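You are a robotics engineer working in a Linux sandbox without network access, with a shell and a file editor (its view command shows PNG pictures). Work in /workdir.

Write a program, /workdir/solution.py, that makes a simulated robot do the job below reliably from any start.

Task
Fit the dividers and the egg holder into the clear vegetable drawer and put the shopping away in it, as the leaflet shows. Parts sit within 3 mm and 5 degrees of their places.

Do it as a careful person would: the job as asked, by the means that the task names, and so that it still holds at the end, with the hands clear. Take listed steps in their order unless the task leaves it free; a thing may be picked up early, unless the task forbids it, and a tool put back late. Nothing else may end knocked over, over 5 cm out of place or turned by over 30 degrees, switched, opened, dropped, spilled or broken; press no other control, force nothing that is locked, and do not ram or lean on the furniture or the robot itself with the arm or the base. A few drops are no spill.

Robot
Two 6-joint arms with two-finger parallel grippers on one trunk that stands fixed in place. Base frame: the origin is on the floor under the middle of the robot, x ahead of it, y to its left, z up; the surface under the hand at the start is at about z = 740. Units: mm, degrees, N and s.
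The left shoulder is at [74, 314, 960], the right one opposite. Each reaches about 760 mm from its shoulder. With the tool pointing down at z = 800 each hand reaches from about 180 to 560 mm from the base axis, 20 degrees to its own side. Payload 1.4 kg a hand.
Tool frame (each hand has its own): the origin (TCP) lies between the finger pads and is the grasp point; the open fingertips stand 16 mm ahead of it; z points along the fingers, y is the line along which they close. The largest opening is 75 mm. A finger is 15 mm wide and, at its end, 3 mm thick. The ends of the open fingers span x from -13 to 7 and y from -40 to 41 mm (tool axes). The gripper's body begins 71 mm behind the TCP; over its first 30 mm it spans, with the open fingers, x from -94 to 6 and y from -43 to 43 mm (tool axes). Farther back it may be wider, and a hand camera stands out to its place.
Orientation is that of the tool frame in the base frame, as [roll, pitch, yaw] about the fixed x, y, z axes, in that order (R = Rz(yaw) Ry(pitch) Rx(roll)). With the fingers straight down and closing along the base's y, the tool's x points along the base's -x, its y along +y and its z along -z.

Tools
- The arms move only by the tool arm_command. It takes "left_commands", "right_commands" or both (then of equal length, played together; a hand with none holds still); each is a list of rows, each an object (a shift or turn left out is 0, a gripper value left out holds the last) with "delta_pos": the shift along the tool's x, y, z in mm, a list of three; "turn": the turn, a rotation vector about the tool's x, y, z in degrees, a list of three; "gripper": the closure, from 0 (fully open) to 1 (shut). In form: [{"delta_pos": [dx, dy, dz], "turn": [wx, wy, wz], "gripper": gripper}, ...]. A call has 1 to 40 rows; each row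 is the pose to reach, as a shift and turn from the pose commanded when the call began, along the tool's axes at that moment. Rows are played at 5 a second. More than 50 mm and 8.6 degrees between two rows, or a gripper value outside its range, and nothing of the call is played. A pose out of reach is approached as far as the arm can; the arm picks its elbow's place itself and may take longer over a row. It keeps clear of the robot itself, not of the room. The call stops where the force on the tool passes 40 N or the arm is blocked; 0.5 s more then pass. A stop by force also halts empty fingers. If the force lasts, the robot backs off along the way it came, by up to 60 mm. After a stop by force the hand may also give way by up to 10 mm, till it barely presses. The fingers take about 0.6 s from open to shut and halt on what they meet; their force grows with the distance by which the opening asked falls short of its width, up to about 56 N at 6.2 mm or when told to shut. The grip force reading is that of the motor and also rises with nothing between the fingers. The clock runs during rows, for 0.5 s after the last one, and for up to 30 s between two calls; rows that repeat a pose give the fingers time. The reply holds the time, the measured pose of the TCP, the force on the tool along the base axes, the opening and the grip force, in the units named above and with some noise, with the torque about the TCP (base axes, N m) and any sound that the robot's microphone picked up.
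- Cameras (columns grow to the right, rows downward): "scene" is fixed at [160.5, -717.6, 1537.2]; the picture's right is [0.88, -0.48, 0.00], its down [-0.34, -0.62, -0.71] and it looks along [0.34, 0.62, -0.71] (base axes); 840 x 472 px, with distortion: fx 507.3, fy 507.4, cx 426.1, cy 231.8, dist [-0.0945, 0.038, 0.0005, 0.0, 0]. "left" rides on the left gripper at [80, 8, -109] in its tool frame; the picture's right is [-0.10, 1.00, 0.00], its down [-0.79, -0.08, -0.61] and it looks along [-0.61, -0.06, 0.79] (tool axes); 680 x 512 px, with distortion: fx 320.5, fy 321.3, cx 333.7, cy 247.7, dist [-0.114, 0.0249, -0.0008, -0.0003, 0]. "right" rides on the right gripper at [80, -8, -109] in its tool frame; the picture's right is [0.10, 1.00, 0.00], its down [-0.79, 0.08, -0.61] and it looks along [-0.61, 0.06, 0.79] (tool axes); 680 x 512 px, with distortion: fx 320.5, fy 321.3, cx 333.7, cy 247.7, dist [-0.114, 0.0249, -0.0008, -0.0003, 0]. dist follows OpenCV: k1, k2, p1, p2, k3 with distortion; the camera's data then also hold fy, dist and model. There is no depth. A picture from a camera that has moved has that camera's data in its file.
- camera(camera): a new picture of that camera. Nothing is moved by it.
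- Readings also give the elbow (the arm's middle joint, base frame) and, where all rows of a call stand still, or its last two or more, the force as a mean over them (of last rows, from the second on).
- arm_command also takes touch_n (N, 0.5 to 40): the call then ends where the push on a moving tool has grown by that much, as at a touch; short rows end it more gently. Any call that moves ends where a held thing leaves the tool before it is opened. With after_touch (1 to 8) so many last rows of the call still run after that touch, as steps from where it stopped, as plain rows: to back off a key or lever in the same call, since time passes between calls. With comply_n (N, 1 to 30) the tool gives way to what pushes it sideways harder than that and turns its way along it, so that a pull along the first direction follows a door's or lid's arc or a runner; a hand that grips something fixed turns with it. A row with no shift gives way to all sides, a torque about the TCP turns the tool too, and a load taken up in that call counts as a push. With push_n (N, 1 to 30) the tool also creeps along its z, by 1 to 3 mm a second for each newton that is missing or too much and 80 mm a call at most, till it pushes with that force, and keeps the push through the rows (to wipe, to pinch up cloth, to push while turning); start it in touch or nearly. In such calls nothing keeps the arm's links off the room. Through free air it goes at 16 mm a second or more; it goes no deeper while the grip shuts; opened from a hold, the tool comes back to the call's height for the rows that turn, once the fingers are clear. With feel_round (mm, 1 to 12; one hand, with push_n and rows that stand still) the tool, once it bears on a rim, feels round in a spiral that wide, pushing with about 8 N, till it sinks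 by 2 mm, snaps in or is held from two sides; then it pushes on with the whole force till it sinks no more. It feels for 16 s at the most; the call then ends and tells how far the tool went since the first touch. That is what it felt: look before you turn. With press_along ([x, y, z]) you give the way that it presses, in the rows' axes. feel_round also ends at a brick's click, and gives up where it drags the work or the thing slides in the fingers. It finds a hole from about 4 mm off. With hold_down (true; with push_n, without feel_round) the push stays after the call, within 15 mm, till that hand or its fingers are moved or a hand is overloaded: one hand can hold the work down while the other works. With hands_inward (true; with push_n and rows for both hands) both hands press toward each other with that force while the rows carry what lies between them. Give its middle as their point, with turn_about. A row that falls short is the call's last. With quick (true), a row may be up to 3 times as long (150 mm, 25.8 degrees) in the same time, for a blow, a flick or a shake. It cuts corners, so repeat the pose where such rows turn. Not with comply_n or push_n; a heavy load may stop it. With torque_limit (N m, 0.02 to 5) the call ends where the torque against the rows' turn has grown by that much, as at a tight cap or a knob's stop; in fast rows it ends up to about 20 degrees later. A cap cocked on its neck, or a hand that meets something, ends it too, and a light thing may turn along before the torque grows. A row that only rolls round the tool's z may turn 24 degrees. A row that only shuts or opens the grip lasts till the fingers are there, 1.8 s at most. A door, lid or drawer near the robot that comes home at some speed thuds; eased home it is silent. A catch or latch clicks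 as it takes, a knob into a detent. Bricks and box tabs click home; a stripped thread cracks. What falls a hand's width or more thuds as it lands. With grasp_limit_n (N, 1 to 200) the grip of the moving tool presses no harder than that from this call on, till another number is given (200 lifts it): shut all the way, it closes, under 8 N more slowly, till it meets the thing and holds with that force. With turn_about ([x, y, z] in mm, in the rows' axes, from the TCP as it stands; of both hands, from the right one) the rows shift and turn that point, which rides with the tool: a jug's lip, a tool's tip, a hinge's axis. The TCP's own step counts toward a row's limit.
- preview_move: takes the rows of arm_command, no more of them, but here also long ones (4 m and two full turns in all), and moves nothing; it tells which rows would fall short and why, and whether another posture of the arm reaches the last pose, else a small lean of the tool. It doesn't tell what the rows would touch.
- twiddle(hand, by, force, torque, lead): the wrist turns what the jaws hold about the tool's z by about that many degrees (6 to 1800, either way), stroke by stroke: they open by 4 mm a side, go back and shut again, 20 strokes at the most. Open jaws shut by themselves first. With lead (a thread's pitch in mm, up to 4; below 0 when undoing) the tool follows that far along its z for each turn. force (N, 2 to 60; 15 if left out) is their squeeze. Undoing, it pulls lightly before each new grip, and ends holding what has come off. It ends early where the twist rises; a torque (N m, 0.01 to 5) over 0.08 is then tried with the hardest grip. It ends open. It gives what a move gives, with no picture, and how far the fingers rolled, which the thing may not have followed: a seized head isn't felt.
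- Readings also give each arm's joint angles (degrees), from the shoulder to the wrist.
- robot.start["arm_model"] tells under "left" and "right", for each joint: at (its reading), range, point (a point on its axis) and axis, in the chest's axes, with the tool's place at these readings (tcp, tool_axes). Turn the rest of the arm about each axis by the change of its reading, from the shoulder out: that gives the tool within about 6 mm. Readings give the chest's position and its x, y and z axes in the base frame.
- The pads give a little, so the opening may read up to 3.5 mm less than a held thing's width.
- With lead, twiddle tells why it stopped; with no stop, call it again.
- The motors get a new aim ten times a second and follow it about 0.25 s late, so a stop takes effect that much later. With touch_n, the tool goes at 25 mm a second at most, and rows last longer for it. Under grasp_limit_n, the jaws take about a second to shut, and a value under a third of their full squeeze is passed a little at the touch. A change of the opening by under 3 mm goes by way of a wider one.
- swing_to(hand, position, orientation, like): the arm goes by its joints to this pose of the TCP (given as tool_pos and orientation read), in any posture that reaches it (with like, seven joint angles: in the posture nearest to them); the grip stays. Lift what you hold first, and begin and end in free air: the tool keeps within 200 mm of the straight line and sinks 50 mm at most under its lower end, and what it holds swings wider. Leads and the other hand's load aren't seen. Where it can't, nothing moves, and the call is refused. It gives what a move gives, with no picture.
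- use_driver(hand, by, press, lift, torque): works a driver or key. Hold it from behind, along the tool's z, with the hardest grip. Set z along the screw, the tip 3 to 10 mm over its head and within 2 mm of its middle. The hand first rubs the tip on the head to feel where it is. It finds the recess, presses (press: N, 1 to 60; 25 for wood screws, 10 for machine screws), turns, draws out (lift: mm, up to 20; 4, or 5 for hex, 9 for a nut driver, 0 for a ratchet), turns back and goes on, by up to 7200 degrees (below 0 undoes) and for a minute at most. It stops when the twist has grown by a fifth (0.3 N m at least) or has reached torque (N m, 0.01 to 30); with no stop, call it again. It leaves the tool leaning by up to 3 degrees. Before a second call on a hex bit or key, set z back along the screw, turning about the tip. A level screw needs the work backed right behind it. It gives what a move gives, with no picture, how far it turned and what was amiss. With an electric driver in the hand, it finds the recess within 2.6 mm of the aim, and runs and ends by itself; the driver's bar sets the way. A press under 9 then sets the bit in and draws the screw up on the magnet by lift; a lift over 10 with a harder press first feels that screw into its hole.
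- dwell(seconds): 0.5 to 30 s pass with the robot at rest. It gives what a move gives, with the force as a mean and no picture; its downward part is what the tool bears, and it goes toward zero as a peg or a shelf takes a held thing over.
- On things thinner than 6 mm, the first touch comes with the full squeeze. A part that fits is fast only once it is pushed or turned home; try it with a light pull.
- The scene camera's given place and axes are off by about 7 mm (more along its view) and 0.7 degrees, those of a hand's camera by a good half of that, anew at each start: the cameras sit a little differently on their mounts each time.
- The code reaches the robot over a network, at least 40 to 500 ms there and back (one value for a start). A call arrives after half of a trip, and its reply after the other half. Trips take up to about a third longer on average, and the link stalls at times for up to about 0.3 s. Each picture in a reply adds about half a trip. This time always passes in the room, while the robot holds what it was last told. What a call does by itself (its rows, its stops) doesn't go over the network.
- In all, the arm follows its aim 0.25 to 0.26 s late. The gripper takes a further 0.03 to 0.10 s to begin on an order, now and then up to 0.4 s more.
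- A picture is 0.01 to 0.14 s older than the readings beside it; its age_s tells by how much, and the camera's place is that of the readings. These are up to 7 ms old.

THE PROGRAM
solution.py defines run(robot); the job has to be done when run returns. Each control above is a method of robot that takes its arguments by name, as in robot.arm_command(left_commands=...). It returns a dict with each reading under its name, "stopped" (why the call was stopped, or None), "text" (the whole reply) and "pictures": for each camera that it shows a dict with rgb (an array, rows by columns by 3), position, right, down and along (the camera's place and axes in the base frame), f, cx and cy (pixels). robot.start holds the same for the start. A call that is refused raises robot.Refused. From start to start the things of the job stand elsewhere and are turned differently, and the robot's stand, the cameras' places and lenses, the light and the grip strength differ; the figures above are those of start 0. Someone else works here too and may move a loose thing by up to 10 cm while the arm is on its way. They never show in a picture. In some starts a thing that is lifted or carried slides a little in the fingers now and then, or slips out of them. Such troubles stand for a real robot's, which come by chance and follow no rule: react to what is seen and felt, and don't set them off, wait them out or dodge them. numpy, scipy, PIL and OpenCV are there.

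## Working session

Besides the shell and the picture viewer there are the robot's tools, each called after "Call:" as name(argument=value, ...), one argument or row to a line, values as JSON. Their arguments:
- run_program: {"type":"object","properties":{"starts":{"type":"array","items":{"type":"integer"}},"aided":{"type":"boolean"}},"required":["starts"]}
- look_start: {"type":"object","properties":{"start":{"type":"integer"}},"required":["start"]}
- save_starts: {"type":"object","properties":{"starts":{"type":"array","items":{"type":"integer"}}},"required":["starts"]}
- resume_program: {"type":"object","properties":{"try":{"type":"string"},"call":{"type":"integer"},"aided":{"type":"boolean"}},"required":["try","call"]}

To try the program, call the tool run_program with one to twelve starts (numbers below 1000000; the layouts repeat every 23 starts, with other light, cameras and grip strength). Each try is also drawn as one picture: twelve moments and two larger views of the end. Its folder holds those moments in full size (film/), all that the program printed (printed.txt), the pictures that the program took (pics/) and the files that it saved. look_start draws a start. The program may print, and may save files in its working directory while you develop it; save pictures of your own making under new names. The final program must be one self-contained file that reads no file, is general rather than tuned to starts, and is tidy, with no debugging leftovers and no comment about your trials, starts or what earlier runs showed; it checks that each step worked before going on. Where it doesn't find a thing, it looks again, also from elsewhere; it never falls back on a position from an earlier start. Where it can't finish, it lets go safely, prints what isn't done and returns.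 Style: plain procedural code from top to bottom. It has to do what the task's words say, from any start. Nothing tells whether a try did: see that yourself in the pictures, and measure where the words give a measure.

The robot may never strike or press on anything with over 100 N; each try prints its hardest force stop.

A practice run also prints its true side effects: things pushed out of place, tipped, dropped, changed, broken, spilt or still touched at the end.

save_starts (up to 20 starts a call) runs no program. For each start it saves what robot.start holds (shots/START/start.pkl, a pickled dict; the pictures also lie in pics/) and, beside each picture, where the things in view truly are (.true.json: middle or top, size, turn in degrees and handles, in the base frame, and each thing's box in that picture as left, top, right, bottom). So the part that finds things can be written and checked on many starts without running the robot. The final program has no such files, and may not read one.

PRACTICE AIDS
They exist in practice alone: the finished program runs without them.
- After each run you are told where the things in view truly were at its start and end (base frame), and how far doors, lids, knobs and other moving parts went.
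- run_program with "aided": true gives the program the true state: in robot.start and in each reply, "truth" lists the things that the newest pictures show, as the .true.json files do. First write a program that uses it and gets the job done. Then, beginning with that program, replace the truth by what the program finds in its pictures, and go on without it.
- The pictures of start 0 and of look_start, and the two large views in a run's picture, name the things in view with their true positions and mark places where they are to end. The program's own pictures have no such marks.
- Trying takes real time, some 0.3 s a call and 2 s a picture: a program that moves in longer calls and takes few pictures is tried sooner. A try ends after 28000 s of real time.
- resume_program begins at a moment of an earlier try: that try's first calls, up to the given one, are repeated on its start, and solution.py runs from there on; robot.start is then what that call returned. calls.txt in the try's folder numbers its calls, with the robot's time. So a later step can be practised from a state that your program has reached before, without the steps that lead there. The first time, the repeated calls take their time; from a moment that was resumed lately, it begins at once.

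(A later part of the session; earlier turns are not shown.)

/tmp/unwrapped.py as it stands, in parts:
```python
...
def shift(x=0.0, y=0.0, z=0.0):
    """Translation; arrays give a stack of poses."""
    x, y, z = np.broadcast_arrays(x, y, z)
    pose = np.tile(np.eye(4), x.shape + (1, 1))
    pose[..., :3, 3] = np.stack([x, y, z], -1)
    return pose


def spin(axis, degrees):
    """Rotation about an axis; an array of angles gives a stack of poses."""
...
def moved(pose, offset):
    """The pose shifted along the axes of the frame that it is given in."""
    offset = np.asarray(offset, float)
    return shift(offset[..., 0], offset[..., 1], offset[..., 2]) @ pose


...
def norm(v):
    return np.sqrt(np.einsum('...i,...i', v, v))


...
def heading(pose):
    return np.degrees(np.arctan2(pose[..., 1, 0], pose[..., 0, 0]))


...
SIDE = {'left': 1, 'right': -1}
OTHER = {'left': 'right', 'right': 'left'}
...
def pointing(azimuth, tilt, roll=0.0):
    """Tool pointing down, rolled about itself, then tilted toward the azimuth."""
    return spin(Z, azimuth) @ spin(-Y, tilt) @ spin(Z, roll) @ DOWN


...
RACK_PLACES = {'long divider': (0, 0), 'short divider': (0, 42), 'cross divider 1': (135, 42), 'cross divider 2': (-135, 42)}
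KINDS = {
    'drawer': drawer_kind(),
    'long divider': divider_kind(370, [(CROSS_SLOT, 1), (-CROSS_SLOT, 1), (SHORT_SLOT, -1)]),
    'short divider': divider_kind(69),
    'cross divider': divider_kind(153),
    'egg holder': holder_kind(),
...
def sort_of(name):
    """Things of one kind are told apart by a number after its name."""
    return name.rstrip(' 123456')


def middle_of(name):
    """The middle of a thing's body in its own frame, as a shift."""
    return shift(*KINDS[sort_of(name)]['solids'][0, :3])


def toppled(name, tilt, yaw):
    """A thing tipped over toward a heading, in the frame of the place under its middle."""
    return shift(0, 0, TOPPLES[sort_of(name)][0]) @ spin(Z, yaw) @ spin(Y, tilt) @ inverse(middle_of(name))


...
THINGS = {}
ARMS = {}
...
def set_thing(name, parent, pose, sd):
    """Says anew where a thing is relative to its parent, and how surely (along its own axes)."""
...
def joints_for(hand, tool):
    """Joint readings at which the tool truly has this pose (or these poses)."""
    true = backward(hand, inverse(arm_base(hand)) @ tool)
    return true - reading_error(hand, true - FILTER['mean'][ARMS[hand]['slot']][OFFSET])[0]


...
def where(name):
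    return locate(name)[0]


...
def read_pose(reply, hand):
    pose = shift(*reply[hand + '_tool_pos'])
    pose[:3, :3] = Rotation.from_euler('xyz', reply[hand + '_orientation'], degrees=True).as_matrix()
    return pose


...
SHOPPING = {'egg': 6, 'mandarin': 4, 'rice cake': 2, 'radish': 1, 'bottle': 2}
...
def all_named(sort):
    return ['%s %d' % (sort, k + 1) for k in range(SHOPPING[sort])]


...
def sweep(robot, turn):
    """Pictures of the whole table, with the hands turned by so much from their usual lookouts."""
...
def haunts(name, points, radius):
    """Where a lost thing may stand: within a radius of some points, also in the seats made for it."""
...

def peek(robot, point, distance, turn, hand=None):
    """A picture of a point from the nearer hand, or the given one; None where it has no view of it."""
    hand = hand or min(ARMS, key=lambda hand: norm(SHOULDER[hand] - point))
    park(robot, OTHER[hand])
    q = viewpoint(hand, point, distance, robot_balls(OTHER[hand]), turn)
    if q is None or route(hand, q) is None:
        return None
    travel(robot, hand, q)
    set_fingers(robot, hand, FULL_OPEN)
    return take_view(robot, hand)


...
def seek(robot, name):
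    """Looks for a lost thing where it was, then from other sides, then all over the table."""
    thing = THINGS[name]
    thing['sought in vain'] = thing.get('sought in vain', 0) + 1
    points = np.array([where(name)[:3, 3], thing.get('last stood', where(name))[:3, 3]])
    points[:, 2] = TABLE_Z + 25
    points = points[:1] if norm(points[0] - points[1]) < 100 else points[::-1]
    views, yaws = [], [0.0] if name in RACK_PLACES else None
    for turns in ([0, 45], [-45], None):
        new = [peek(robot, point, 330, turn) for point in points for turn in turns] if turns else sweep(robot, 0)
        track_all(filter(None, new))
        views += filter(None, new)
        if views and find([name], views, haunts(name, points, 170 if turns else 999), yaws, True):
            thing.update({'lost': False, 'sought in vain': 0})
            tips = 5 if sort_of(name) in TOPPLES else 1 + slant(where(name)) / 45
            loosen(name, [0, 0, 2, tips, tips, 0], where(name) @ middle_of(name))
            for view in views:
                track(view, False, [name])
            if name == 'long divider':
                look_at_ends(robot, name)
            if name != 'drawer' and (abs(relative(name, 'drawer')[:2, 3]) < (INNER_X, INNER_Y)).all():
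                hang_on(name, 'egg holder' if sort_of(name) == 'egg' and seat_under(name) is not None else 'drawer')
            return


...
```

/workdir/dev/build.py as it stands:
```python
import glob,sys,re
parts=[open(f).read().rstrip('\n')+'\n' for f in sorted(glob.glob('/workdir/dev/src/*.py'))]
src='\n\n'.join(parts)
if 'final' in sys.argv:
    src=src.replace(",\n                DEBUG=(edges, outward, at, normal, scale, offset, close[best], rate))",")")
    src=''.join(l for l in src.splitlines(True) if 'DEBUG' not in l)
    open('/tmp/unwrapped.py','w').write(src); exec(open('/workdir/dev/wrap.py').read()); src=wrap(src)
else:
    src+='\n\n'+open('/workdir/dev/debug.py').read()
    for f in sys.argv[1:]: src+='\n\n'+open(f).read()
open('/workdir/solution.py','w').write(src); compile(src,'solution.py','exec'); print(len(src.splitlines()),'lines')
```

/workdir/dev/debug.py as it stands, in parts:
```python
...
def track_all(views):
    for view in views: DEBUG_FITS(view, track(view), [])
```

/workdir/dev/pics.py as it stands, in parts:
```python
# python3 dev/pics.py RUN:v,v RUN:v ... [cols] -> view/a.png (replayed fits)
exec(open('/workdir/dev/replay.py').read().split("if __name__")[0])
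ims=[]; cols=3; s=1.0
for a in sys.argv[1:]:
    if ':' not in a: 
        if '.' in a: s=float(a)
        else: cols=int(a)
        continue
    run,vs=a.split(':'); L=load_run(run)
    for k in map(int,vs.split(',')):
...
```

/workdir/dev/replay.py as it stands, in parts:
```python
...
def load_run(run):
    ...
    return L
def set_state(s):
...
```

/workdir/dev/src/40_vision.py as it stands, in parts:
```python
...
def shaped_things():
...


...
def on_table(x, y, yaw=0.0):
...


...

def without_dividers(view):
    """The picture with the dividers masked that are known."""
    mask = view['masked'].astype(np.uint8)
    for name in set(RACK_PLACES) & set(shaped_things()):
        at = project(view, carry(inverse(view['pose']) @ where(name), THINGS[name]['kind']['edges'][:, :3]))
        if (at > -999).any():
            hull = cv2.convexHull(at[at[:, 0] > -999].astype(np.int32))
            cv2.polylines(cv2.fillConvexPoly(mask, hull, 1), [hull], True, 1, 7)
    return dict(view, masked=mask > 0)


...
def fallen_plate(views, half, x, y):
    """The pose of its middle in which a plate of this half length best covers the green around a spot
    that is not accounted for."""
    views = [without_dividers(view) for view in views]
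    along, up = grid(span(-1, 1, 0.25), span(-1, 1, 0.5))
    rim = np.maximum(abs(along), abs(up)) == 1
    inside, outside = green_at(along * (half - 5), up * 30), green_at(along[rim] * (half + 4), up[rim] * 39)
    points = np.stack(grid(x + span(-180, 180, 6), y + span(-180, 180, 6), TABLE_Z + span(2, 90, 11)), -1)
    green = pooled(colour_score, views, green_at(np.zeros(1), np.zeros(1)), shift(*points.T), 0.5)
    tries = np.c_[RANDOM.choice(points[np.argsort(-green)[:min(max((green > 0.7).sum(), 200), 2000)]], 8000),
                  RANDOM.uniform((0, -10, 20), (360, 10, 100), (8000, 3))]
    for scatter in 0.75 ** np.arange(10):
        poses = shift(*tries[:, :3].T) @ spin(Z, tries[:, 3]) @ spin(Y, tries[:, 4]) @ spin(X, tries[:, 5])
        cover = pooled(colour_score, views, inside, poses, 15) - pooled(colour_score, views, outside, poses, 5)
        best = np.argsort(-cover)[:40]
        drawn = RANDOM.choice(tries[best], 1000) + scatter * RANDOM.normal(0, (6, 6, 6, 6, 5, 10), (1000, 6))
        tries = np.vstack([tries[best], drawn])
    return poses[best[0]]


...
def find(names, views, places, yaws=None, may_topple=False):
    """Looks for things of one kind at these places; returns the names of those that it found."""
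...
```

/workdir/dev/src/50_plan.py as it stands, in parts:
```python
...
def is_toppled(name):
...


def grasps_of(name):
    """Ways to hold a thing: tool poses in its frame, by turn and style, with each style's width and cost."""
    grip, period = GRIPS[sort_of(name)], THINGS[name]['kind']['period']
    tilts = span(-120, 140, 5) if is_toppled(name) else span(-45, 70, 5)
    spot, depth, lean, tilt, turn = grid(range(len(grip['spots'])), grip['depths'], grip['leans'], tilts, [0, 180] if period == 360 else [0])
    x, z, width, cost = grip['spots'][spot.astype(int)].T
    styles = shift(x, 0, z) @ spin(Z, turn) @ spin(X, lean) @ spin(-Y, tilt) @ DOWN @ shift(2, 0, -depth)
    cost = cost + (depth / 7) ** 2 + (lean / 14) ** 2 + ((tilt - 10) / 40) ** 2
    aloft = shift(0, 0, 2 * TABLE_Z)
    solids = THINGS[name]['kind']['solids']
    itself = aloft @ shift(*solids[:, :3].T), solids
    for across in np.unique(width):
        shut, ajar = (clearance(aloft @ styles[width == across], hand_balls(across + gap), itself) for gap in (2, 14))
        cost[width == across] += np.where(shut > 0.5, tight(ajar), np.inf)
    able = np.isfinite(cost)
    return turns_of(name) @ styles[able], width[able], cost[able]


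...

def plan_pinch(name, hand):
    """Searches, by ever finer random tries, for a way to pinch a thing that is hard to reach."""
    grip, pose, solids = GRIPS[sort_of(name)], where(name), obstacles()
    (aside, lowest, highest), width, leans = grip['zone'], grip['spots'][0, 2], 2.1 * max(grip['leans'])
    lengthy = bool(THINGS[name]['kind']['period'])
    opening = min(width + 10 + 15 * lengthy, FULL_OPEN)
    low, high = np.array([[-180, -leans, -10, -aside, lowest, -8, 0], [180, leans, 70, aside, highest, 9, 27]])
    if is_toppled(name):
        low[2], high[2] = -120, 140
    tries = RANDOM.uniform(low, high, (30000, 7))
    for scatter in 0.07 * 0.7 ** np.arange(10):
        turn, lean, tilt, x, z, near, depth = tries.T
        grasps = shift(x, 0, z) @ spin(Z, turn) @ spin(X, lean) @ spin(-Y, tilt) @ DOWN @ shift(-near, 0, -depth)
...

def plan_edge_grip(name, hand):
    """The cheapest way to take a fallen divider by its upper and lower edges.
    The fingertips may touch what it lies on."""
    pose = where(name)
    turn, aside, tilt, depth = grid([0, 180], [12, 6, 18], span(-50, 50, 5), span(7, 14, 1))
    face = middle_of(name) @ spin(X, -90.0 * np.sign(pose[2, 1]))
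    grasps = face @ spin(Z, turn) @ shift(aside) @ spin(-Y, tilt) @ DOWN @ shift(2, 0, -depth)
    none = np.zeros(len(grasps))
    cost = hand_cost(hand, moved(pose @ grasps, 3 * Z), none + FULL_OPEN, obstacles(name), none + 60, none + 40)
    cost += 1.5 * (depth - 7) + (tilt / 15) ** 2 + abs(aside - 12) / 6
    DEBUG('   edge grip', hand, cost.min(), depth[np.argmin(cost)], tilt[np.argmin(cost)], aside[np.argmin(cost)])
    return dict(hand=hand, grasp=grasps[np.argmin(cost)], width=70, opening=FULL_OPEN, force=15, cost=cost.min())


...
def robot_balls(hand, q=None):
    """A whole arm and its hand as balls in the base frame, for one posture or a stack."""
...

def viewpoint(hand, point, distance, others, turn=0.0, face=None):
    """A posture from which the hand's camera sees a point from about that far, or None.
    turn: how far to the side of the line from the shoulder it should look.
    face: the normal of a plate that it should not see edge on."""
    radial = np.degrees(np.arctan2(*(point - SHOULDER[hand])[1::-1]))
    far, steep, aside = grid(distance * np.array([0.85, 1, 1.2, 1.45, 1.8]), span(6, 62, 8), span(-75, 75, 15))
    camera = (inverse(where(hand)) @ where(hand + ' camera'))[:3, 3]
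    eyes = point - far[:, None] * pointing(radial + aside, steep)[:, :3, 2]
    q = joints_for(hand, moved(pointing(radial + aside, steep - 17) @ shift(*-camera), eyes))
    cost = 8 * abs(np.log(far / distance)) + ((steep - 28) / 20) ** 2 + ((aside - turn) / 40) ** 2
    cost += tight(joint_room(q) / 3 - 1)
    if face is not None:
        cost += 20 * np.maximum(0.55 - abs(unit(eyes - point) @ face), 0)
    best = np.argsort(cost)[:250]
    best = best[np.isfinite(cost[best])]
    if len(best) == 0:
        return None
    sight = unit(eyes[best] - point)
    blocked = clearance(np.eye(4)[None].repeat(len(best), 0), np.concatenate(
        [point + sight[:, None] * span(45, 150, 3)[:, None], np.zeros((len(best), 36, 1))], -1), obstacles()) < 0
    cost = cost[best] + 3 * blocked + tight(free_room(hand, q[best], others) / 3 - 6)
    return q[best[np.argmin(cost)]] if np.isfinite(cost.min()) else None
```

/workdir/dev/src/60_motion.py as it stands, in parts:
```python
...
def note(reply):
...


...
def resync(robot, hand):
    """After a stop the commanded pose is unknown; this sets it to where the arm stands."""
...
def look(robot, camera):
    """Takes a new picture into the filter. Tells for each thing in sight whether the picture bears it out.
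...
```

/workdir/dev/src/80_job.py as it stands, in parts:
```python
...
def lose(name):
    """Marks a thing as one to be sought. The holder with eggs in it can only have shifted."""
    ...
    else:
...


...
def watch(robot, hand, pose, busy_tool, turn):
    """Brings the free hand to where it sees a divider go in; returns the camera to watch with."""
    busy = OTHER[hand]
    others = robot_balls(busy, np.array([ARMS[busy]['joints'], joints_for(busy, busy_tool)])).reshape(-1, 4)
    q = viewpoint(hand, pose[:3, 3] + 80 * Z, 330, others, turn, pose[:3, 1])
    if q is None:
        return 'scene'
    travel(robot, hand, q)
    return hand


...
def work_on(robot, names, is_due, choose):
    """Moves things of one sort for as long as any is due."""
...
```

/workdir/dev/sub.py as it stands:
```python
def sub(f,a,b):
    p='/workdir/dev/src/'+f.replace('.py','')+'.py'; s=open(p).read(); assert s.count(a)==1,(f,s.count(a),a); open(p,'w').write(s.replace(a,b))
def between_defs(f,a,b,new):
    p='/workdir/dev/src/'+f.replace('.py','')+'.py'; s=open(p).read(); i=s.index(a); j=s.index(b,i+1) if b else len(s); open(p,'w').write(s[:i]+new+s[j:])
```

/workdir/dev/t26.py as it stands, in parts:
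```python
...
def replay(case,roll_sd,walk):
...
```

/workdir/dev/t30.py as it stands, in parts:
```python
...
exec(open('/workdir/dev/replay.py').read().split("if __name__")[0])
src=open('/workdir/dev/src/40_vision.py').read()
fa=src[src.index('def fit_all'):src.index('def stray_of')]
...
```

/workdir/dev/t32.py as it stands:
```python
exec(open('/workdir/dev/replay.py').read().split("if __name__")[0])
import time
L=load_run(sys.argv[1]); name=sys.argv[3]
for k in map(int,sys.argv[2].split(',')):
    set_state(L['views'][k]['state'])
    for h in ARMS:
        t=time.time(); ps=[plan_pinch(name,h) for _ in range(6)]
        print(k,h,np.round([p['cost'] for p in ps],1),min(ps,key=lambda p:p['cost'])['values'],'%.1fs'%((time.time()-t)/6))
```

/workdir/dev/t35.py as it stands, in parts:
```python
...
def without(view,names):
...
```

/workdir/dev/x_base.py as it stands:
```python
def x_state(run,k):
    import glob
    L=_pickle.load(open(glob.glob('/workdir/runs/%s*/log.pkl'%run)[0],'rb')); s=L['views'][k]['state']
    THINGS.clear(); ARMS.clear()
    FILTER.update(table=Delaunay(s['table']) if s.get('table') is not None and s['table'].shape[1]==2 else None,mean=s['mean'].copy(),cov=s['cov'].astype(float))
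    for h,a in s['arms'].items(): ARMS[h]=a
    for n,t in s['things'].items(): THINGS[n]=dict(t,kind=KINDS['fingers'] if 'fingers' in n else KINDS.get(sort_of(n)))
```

```bash
cd /workdir && cp -r dev/src dev/src_ctx11_a && python3 - <<'EOF'
exec(open('/workdir/dev/sub.py').read())
sub('40_vision','''def without_dividers(view):
    """The picture with the dividers masked that are known."""
    mask = view['masked'].astype(np.uint8)
    for name in set(RACK_PLACES) & set(shaped_things()):''','''def without(view, names):
    """The picture with those of these things masked that are known."""
    mask = view['masked'].astype(np.uint8)
    for name in set(names) & set(shaped_things()):''')
sub('40_vision','[without_dividers(view) for view in views]','[without(view, RACK_PLACES) for view in views]')
sub('50_plan','''def viewpoint(hand, point, distance, others, turn=0.0, face=None):
    """A posture from which the hand's camera sees a point from about that far, or None.
    turn: how far to the side of the line from the shoulder it should look.
''','''def viewpoint(hand, point, distance, others, turn=0.0, roll=0.0, face=None):
    """A posture from which the hand's camera sees a point from about that far, or None.
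    turn: how far to the side of the line from the shoulder it should look.
    roll: of the hand about the line of sight, which takes the camera farther out.
''')
sub('50_plan','''    eyes = point - far[:, None] * pointing(radial + aside, steep)[:, :3, 2]
    q = joints_for(hand, moved(pointing(radial + aside, steep - 17) @ shift(*-camera), eyes))
''','''    sights = pointing(radial + aside, steep, roll * SIDE[hand])
    eyes = point - far[:, None] * sights[:, :3, 2]
    q = joints_for(hand, moved(sights @ spin(Y, 17.0) @ shift(*-camera), eyes))
''')
sub('80_job','others, turn, pose[:3, 1])','others, turn, face=pose[:3, 1])')
sub('70_survey','def peek(robot, point, distance, turn, hand=None):','def peek(robot, point, distance, turn, hand=None, roll=0.0):')
sub('70_survey','robot_balls(OTHER[hand]), turn)','robot_balls(OTHER[hand]), turn, roll)')
sub('70_survey','''    """Looks for a lost thing where it was, then from other sides, then all over the table."""''','''    """Looks for a lost thing where it was, then from other sides, then from farther out, then all over
    the table. As the drawer's walls dim what is behind them, the pictures are also searched without these."""''')
sub('70_survey','''    for turns in ([0, 45], [-45], None):
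        new = [peek(robot, point, 330, turn) for point in points for turn in turns] if turns else sweep(robot, 0)
        track_all(filter(None, new))
        views += filter(None, new)
        if views and find([name], views, haunts(name, points, 170 if turns else 999), yaws, True):
''','''    for ways in ([(0, 0), (45, 0)], [(-45, 0)], [(0, -60), (0, 140)], []):
        new = [peek(robot, point, 330, turn, roll=roll) for point in points for turn, roll in ways] or sweep(robot, 0)
        track_all(filter(None, new))
        views += filter(None, new)
        places, masks = haunts(name, points, 170 if ways else 999), [[]] + [['drawer']] * (sort_of(name) in SHOPPING)
        if views and any(find([name], [without(view, mask) for view in views], places, yaws, True) for mask in masks):
''')
EOF
cat > dev/x_shove.py <<'EOF'
def _run(robot):
    x_state('031_start208',16)
    for hand in ARMS:
        ARMS[hand]['aim']=ARMS[hand]['eased']=read_pose(robot.start,hand)
    note(robot.start)
    for hand in ARMS: resync(robot,hand)
    lose('egg 2')
    work_on(robot, all_named('egg'), behind_drawer, choose_nearer)
    print(where('egg 2'), THINGS['egg 2'].get('lost'))
EOF
python3 dev/build.py dev/x_base.py dev/x_shove.py; grep -n "_run" dev/debug.py
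```

```text
2589 lines
31:_run = run
34:        _run(robot)
```

Call:
resume_program(
  try="030_start208",
  call=63,
  aided=true,
)

```text
start 208: the program ran to its end; ended at 260 s after 75 calls; force stops 0; side effects: none; picture: runs/032_start208/film.png
truly, at the start (base frame, mm): vegetable drawer middle [473.0, -38.0, 782.0], turned -90.0 degrees; long divider middle [289.0, -39.0, 780.0], turned -93.0 degrees; cross divider middle [253.0, 98.0, 780.0], turned -93.0 degrees; cross divider middle [240.0, -172.0, 780.0], turned -93.0 degrees; short divider middle [247.0, -37.0, 780.0], turned -93.0 degrees; egg holder middle [357.0, 304.0, 765.0], turned 174.0 degrees; brown egg middle [466.0, 222.0, 779.0], turned -92.0 degrees; brown egg middle [656.0, 318.0, 768.0], turned 91.0 degrees; brown egg middle [488.0, 442.0, 768.0], turned -142.0 degrees; brown egg middle [645.0, -31.0, 768.0], turned -1.0 degrees; brown egg middle [660.0, 250.0, 768.0], turned 121.0 degrees; brown egg middle [572.0, 436.0, 768.0], turned -32.0 degrees; mandarin middle [635.0, -541.0, 760.0], turned -63.0 degrees; mandarin middle [504.0, -565.0, 760.0], turned -158.0 degrees; mandarin middle [632.0, -298.0, 760.0], turned 65.0 degrees; mandarin middle [382.0, -472.0, 760.0], turned -167.0 degrees
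truly, at the end (base frame, mm): vegetable drawer middle [473.0, -38.0, 782.0], turned -90.0 degrees; long divider middle [289.0, -39.0, 780.0], turned -93.0 degrees; cross divider middle [253.0, 98.0, 780.0], turned -93.0 degrees; cross divider middle [240.0, -172.0, 780.0], turned -93.0 degrees; short divider middle [247.0, -37.0, 780.0], turned -93.0 degrees; egg holder middle [357.0, 304.0, 765.0], turned 174.0 degrees; brown egg middle [466.0, 222.0, 779.0], turned -92.0 degrees; brown egg middle [656.0, 318.0, 768.0], turned 91.0 degrees; brown egg middle [488.0, 442.0, 768.0], turned -142.0 degrees; brown egg middle [634.0, -116.0, 761.0], turned -8.0 degrees; brown egg middle [660.0, 250.0, 768.0], turned 121.0 degrees; brown egg middle [572.0, 436.0, 768.0], turned -32.0 degrees; mandarin middle [635.0, -541.0, 760.0], turned -63.0 degrees; mandarin middle [504.0, -565.0, 760.0], turned -158.0 degrees; mandarin middle [632.0, -298.0, 760.0], turned 65.0 degrees; mandarin middle [382.0, -472.0, 760.0], turned -167.0 degrees
setback with the egg: no way to take it was found
setback with the egg: no way to take it was found
setback with the egg: no way to take it was found
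[[   0.     -1.      0.08  631.54]
 [   0.04    0.08    1.   -146.85]
 [  -1.      0.      0.04  758.69]
 [   0.      0.      0.      1.  ]] False
cpu 27 s, 185 MB, calls 50, views 23
```

```bash
cd /workdir && cut -c1-260 runs/032_start208/debug.txt | grep -v "^END" | head -60
```

```text
  v0 r: !egg5=0.41/0.4/11
  v1 r: 
egg 2 0.16(679,93,737,-40,t29) 0.16(690,85,740,0,t0) 0.13(624,-137,758,-115,t95) 0.12(671,64,761,40,t88) 0.12(635,-120,740,0,t0)
egg 2 0.18(640,-110,740,0,t0) 0.16(628,-143,736,80,t30) 0.16(690,80,740,0,t0) 0.16(679,92,737,-40,t28) 0.15(635,-130,740,0,t0)
  v2 r: 
egg 2 0.17(690,85,740,0,t0) 0.13(668,71,748,39,t58) 0.12(667,107,751,-20,t62) 0.11(670,124,759,-39,t85) 0.11(686,49,750,80,t59)
egg 2 0.18(640,-110,740,0,t0) 0.17(690,85,740,0,t0) 0.16(628,-143,736,80,t30) 0.15(635,-130,740,0,t0) 0.14(615,-125,735,0,t26)
  v3 r: !rad1=0.23/0.6/23 !egg4=0.37/0.1/13
  v4 r: 
egg 2 0.43(629,-149,757,94,t81) 0.37(627,-149,759,69,t81) 0.32(625,-93,754,-84,t80) 0.32(637,-145,744,120,t63) 0.29(614,-149,752,37,t69)
  found egg 2 [ 627.04 -150.11  760.42] tilt 83 was [643.26 -35.37 765.  ]
  v5 r: 
  v6 r: 
  v7 r: 
SETBACK no way to take it was found
  v8 r: 
  v9 r: 
egg 2 
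egg 2 
  v10 r: !egg6=0.40/0.4/8
egg 2 
egg 2 
  v11 r: 
  v12 r: 
egg 2 0.55(631,-147,750,78,t68) 0.55(627,-150,759,81,t80) 0.55(635,-139,743,120,t38) 0.37(626,-95,756,-79,t77) 0.35(614,-97,755,-37,t68)
  found egg 2 [ 631.12 -147.49  749.98] tilt 69 was [ 626.56 -150.18  765.  ]
  v13 r: 
  v14 r: 
  v15 r: 
SETBACK no way to take it was found
  v16 r: 
  v17 r: 
egg 2 0.35(632,-146,757,98,t87) 0.34(641,-126,737,140,t23) 0.29(621,-151,755,51,t78) 0.23(607,-134,762,-141,t95) 0.23(605,-131,743,20,t34)
  found egg 2 [ 631.76 -146.98  756.87] tilt 85 was [ 631.01 -147.5   765.  ]
  v18 r: 
  v19 r: 
  v20 r: 
SETBACK no way to take it was found
  v21 r: 
  v22 r: 
egg 2 0.34(632,-146,759,-104,t90) 0.33(641,-127,737,140,t22) 0.28(622,-151,755,54,t75) 0.24(619,-114,739,-40,t24) 0.24(609,-135,764,-139,t99)
  found egg 2 [ 631.54 -146.85  758.69] tilt 87 was [ 631.78 -146.99  765.  ]
```

```bash
cd /workdir && python3 dev/t32.py 032_start208 5,13,18 'egg 2' 2>&1 | cut -c1-200; python3 dev/pics.py 032_start208:3,4,5,11,12,16 3 0.75
```

```text
5 left [89.  88.6 89.1 88.9 89.5 88.6] [133.42  12.05 -61.09   0.    28.3    2.79  12.35] 2.5s
5 right [84.7 86.4 85.6 86.  86.3 86.8] [-27.84  -0.87 102.35   0.    22.     0.58  11.84] 2.5s
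13 left [92.4 92.2 92.1 92.3 92.2 92.8] [145.44  20.19 -46.03   0.    30.76   3.95  13.74] 2.6s
13 right [90.2 90.7 88.6 88.7 88.1 89.9] [145.17  13.03 -72.51   0.    30.91   1.71  11.89] 2.6s
18 left [94.1 94.  94.3 94.2 93.9 94.3] [137.58  13.12 -58.51   0.    24.05   6.09  15.6 ] 2.6s
18 right [90.9 90.8 90.7 90.8 90.4 90.7] [139.65   4.9  -86.47   0.    25.6    3.88  14.42] 2.6s
```

View /workdir/view/a.png

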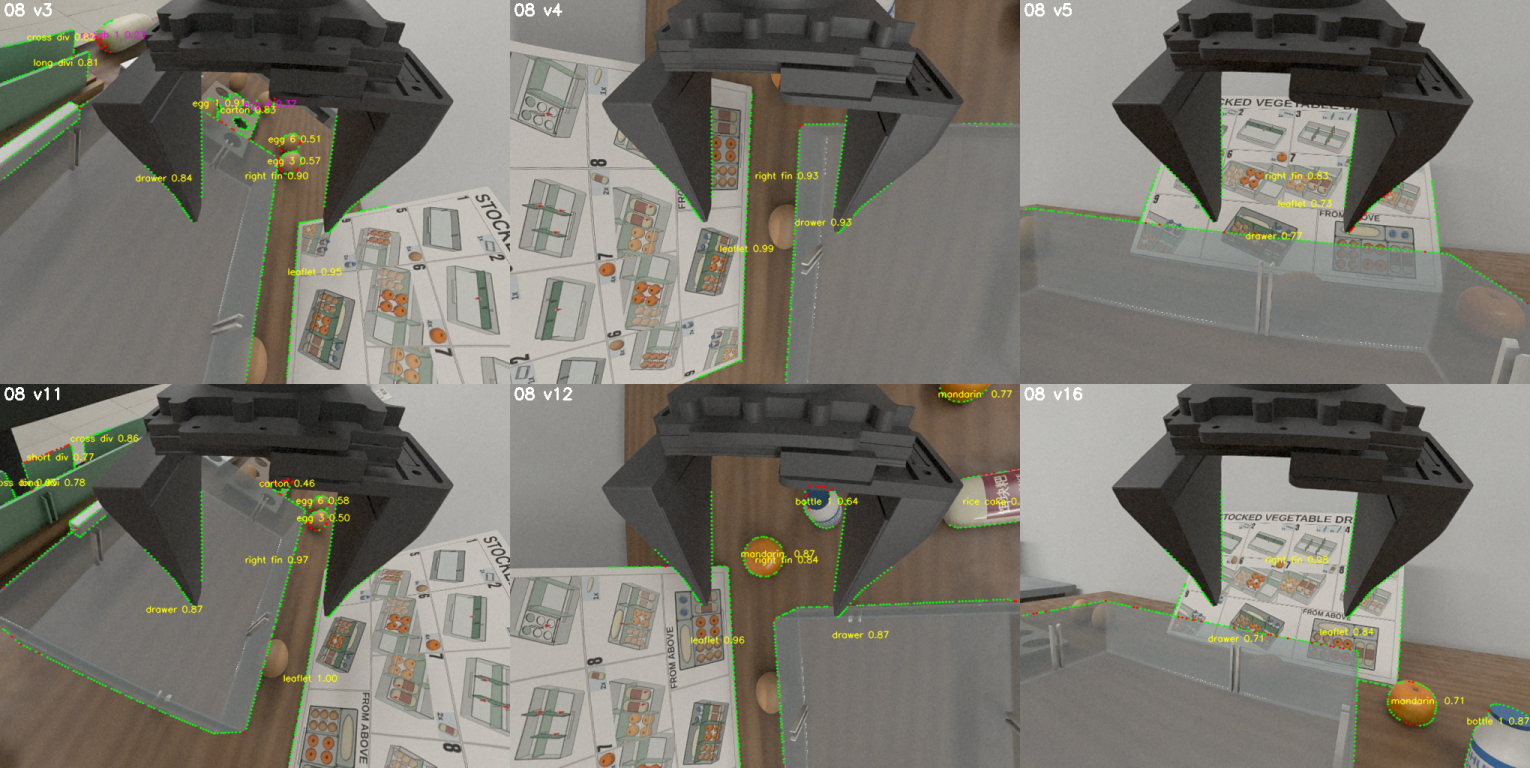

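```bash
cd /workdir && cat > dev/t37.py <<'EOF'
exec(open('/workdir/dev/replay.py').read().split("if __name__")[0])
L=load_run('032_start208'); set_state(L['views'][18]['state'])
print(where('drawer')[:3,3], heading(where('drawer')), (where('egg 2')@middle_of('egg'))[:3,3], where('leaflet')[:3,3])
print(KINDS['egg']['solids'], THINGS['egg 2']['parent'], [ (n,where(n)[:3,3].round()) for n in shaped_things() if norm(where(n)[:2,3]-(634,-116))<150])
for x,y,yaw in [(634,-116,90),(634,-116,270),(634,-121,90),(634,-121,270),(638,-116,90),(638,-116,270),(630,-116,270),(634,-116,82),(634,-116,262)]:
    pose=on_table(x,y)@toppled('egg',88,np.array([float(yaw)]))[0]
    set_thing('egg 2',None,pose,np.zeros(6))
    ps=[plan_pinch('egg 2','right') for h in range(2)]
    print(x,y,yaw,[round(float(p['cost']),1) for p in ps], ps[0]['values'])
EOF
python3 dev/t37.py 2>&1 | tail -12 | cut -c1-300
```

```text
[477.46 -42.31 740.  ] -0.02482842588465429 [ 633.27 -123.11  758.89] [697.81 -86.03 739.57]
[[ 0.   0.  24.  21.5 21.5 23.5 21.5 21.5]
 [ 0.   0.  38.  17.  17.  17.  17.  17. ]] None [('leaflet', array([698., -86., 740.])), ('egg 2', array([ 632., -147.,  757.]))]
634 -116 90 [90.2, 90.3] [131.58  -0.12 -90.03   0.    22.88   4.67  15.06]
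634 -116 270 [105.6, 90.2] [26.   -4.26 92.47  0.   27.29 -6.6   6.57]
634 -121 90 [90.4, 90.3] [131.07   0.28 -89.69   0.    25.96  -7.71  15.14]
634 -121 270 [90.1, 105.6] [48.23  0.73 89.43  0.   22.96  4.26 15.03]
638 -116 90 [105.6, 105.8] [150.35   2.2  -86.31   0.    25.14  -1.44   7.66]
638 -116 270 [106.0, 105.3] [29.24 -1.64 92.73  0.   28.1  -7.81  7.86]
630 -116 270 [86.4, 86.4] [34.93  0.39 89.39  0.   28.05 -3.43 11.81]
634 -116 82 [90.5, 89.9] [130.42   7.48 -90.32   0.    23.55   4.63  15.34]
634 -116 262 [88.7, 88.6] [49.58 -4.46 87.13  0.   30.54  3.73 14.23]
```

```bash
cd /workdir && cat dev/src/55_places.py
```

```text
# ---------------------------------------------------------------- where the leaflet puts things
# In the drawer's frame. The long divider runs across it; two cross dividers part the front into
# three compartments and the short one parts the back into two.

FLOOR, INNER_X, INNER_Y = 3.0, 117.0, 187.0
FRONT, BACK = (LONG_SLOT - 2 - INNER_X) / 2, (LONG_SLOT + 2 + INNER_X) / 2
OUTER_BAY = (CROSS_SLOT + 2 + INNER_Y) / 2
EGG_SEAT = 11.0
# Each compartment's middle, half its size, the turn of what lies in it, and their spots from the middle.
BAYS = {
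    'mandarin': ((FRONT, 0), (78, 60), 0, list(zip(*grid([38, -38], [29, -29])))),
    'rice cake': ((FRONT, -OUTER_BAY), (78, 61), 0, [(0, -29), (0, 29)]),
    'radish': ((BACK, (INNER_Y + SHORT_SLOT + 2) / 2), (36, 118), -90, [(0, 0)]),
    'bottle': ((BACK, (SHORT_SLOT - 2 - INNER_Y) / 2), (36, 67), 0, [(0, -31), (0, 31)]),
}
# How each may be let go of where the fingers have no room: shifts along x and y, heights and rolls.
LEEWAY = {
    'mandarin': (span(-16, 16, 4), [0, -3, 3], [0, 5, 10], [0]),
    'rice cake': ([0], span(-12, 12, 3), span(0, 40, 5), span(-24, 24, 8)),
    'radish': ([0, -3, 3], [0, -10, 10], span(0, 55, 5), span(-36, 36, 12)),
    'bottle': ([0, -5, 5], [0, -4, 4], [0], [0]),
}


def seats_of(name):
    """The poses in which things of this sort are to end, and the thing whose frame they are in."""
    sort = sort_of(name)
    if sort == 'long divider':
        return 'drawer', (shift(LONG_SLOT, 0, FLOOR) @ spin(Z, 90.0))[None]
    if sort in ('short divider', 'cross divider'):
        side, slots = (1, [SHORT_SLOT]) if sort == 'short divider' else (-1, [CROSS_SLOT, -CROSS_SLOT])
        seats = []
        for slot in slots:
            at_wall = np.array([side * INNER_X, slot])
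            at_long = carry(relative('long divider', 'drawer'), np.array([[slot, -2 * side, 0]]))[0, :2]
            turn = np.degrees(np.arctan2(*(side * (at_wall - at_long))[::-1]))
            seats.append(shift(*(at_wall + at_long) / 2, FLOOR) @ spin(Z, turn))
        return 'drawer', np.array(seats)
    if sort == 'egg holder':
        return 'drawer', shift(FRONT, OUTER_BAY, FLOOR)[None]
    if sort == 'egg':
        return 'egg holder', shift(*np.array(HOLDER_HOLES).T, EGG_SEAT)
    middle, _, turn, spots = BAYS[sort]
    return 'drawer', shift(*(middle + np.array(spots)).T, FLOOR) @ spin(Z, turn)


def seat_under(name):
    """The number of the seat that a thing takes up, however badly it sits there; None if it is in none."""
    parent, seats = seats_of(name)
    off = ((seats @ middle_of(name))[:, :3, 3] - (relative(name, parent) @ middle_of(name))[:3, 3]) * (1, 1, 0.5)
    return np.argmin(norm(off)) if norm(off).min() < 25 else None


def in_place(name, slack=0.0):
    """Whether a thing is known to sit where the leaflet shows it; slack is what a part may be off beyond the usual."""
    if name not in shaped_things() or THINGS[name]['parent'] in ARMS:
        return False
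    sort, period = sort_of(name), THINGS[name]['kind']['period']
    parent, seats = seats_of(name)
    pose = relative(name, parent)
    off = inverse(seats[np.argmin(norm(seats[:, :3, 3] - pose[:3, 3]))]) @ pose
    turned = abs((heading(off) + period / 2) % period - period / 2) if period else 0
    if sort == 'egg':
        return norm(off[:3, 3] + 20 * off[:3, 2] - 20 * Z) < 7 and slant(off) < 22
    if sort in BAYS:
        middle, half = BAYS[sort][:2]
        body = (pose @ middle_of(name))[:3, 3]
        low = body[2] < FLOOR + middle_of(name)[2, 3] + 9
        return (abs(body[:2] - middle) < half).all() and low and turned < 20 and (sort != 'bottle' or slant(off) < 12)
    top = carry(off, THINGS[name]['kind']['solids'][0, 3] * np.array([X, -X]))[:, 2].max()
    aside = 2.0 if sort == 'egg holder' else 2.8
    return norm(off[:2, 3]) < aside + slack and top < 3 + slack / 2 and max(turned, slant(off)) < 4 + slack / 2


def goals_of(name):
    """Where a thing may be let go of, where it then comes to rest, and what each choice costs."""
    sort = sort_of(name)
    parent, seats = seats_of(name)
    free = np.ones(len(seats), bool)
    for other in shaped_things():
        if other != name and sort_of(other) == sort and (in_place(other) or seat_under(other) is not None):
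            free[np.argmin(np.where(free, norm(seats[:, :3, 3] - relative(other, parent)[:3, 3]), np.inf))] = False
    if sort == 'egg' and (free & (seats[:, 0, 3] == 0)).any():
        free &= seats[:, 0, 3] == 0
    seats = seats[free][:1] if sort == 'rice cake' else seats[free]
    if sort == 'egg':
        seat, up = grid(range(len(seats)), [4, 7])
        rests = seats[seat.astype(int)]
        return dict(parent=parent, rests=rests, releases=moved(rests, up[:, None] * Z), costs=(up - 4) / 1.5)
    if sort not in LEEWAY:
        return dict(parent=parent, rests=seats, releases=seats, costs=np.zeros(len(seats)))
    seat, x, y, up, roll = grid(range(len(seats)), *LEEWAY[sort])
    rests, balls, axis = shift(x, y, 0) @ seats[seat.astype(int)], thing_balls(name), middle_of(name)[2, 3]
    releases = rests @ shift(0, 0, axis) @ spin(X, roll) @ shift(0, 0, -axis)
    lowest = carry(releases, balls[:, :3])[..., 2].min(1)
    releases = moved(releases, (lowest[np.argmin(abs(roll))] - lowest + up + 1.2)[:, None] * Z)
    room = [clearance(where(parent) @ moved(poses, 8 * Z), balls, obstacles(name)) for poses in (releases, rests)]
    costs = tight(np.minimum(room[0] + 1, room[1] + 4)) + (x * x + y * y) / 50 + up / 5 + (roll / 18) ** 2
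    return dict(parent=parent, rests=rests, releases=releases, costs=costs)


def one_goal(pose):
    return dict(parent=None, rests=pose[None], releases=pose[None], costs=np.zeros(1))


def carton_holes():
    return shift(*np.array(CARTON_HOLES).T, EGG_SEAT)


def stopovers(name):
    """Goals on the table, or in the carton, from which the thing can be taken anew with a better grip.
    What has toppled and can't be stood up at once is laid down, best with its top toward the robot.
    A divider goes back to the rack."""
    if name in RACK_PLACES:
        return one_goal(where('rack') @ shift(*RACK_PLACES[name], RACK_FLOOR))
    parent, seats = seats_of(name)
    target, (poses, rows) = (where(parent) @ seats)[:, :3, 3].mean(0), obstacles(name)
    turns = span(-90, 90, 45) if THINGS[name]['kind']['period'] else [0]
    rests = on_table(*grid(span(240, 720, 20), span(-660, 560, 20), turns))
    balls = thing_balls(name, 22)
    rests = rests[~near_edge(carry(rests, balls[:, :3])).any(1)]
    costs = tight(clearance(moved(rests, 100 * Z), balls, (moved(poses, 100 * Z), rows), 45) / 4 - 4)
    if sort_of(name) == 'egg' and 'carton' in shaped_things():
        holes = where('carton') @ carton_holes()
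        rests = np.vstack([rests, holes])
        costs = np.r_[costs + 4, tight(clearance(holes, thing_balls(name), obstacles(name, 'carton'), 40) / 4 + 2)]
    if not is_toppled(name):
        costs[norm(rests[:, :3, 3] - where(name)[:3, 3]) < 30] = np.inf
    costs = np.array([costs + ((norm((rests[:, :3, 3] - shoulder)[:, :2]) - 400) / 90) ** 2
                      + (max(norm((target - shoulder)[:2]) - 480, 0) / 60) ** 2 for shoulder in SHOULDER.values()])
    best = np.unique(np.argsort(costs)[:, :25])
    rests, costs = rests[best], costs[:, best].min(0) - costs.min()
    if is_toppled(name):
        flat = np.flatnonzero(rests[:, 2, 3] == TABLE_Z)[::4]
        yaws = np.arange(0, 360, 45.0)
        lying = rests[flat, None] @ toppled(name, 90.0, yaws)
        rests, costs = np.vstack([rests, *lying]), np.r_[costs, (costs[flat, None] + 12 + abs(yaws - 180) / 15).ravel()]
    return dict(parent=None, rests=rests, releases=moved(rests, 1.2 * Z), costs=costs)
```

```bash
cd /workdir && cat > dev/t38.py <<'EOF'
exec(open('/workdir/dev/replay.py').read().split("if __name__")[0])
L=load_run('032_start208'); set_state(L['views'][18]['state'])
src=open('/workdir/dev/src/50_plan.py').read()
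f=src[src.index('def plan_pinch'):src.index('def plan_edge_grip')]
f=f.replace("    lengthy =","    width=55\n    lengthy =").replace("spin(X, lean)","spin(X, lean+ENDWISE)").replace("    if is_toppled(name):","    low[1],high[1]=-15,15; low[4],high[4]=27.5,27.5\n    if is_toppled(name):")
exec(f)
for x,y,yaw in [(634,-116,90),(634,-121,270),(628,-116,90),(645,-116,90),(634,-30,90),(634,-116,120),(634,-116,60)]:
    pose=on_table(x,y)@toppled('egg',88,np.array([float(yaw)]))[0]
    set_thing('egg 2',None,pose,np.zeros(6))
    ps=[]
    for ENDWISE in (90,-90): ps.append(plan_pinch('egg 2','right'))
    print(x,y,yaw,[round(float(p['cost']),1) for p in ps], [round(float(p['off_pad']),1) for p in ps])
EOF
python3 dev/t38.py 2>&1 | tail -12 | cut -c1-300
```

```text
634 -116 90 [9.6, 299.6] [-1.6, -6.1]
634 -121 270 [307.8, 8.5] [-6.3, -3.0]
628 -116 90 [18.9, 298.7] [0.2, -7.5]
645 -116 90 [4.6, 304.8] [-5.4, -4.0]
634 -30 90 [84.9, 240.9] [-5.4, -5.0]
634 -116 120 [71.9, 361.3] [-1.9, -2.3]
634 -116 60 [105.5, 108.7] [-6.7, -7.1]
```

```bash
cd /workdir && python3 dev/build.py final && python3 dev/lint.py; cp solution.py dev/final_b.py; rm -rf dev/src_final_b; cp -r dev/src dev/src_final_b; grep -n "def seek(" -A32 solution.py
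```

```text
2520 lines
long lines Counter({120: 4})
[]
1983:def seek(robot, name):
1984-    """Looks for a lost thing where it was, then from other sides, then from farther out, then all over
1985-    the table. As the drawer's walls dim what is behind them, the pictures are also searched without these."""
1986-    thing = THINGS[name]
1987-    thing['sought in vain'] = thing.get('sought in vain', 0) + 1
1988-    points = np.array([where(name)[:3, 3], thing.get('last stood', where(name))[:3, 3]])
1989-    points[:, 2] = TABLE_Z + 25
1990-    points = points[:1] if norm(points[0] - points[1]) < 100 else points[::-1]
1991-    views, yaws = [], [0.0] if name in RACK_PLACES else None
1992-    for ways in ([(0, 0), (45, 0)], [(-45, 0)], [(0, -60), (0, 140)], []):
1993-        new = [peek(robot, point, 330, turn, roll=roll) for point in points for turn, roll in ways] or sweep(robot, 0)
1994-        track_all(filter(None, new))
1995-        views += filter(None, new)
1996-        places, masks = haunts(name, points, 170 if ways else 999), [[]] + [['drawer']] * (sort_of(name) in SHOPPING)
1997-        if views and any(find([name], [without(view, mask) for view in views], places, yaws, True) for mask in masks):
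1998-            thing.update({'lost': False, 'sought in vain': 0})
1999-            tips = 5 if sort_of(name) in TOPPLES else 1 + slant(where(name)) / 45
2000-            loosen(name, [0, 0, 2, tips, tips, 0], where(name) @ middle_of(name))
2001-            for view in views:
2002-                track(view, False, [name])
2003-            if name == 'long divider':
2004-                look_at_ends(robot, name)
2005-            if name != 'drawer' and (abs(relative(name, 'drawer')[:2, 3]) < (INNER_X, INNER_Y)).all():
2006-                hang_on(name, 'egg holder' if sort_of(name) == 'egg' and seat_under(name) is not None else 'drawer')
2007-            return
2008-
2009-
2010-def seek_lost(robot):
2011-    """Seeks all that is lost and still whole, the large things first."""
2012-    lost = [name for name, thing in THINGS.items()
2013-            if thing.get('lost') and not thing.get('broken') and thing.get('sought in vain', 0) < 2]
2014-    for name in sorted(lost, key=lambda name: -THINGS[name]['kind']['size']):
2015-        seek(robot, name)
```

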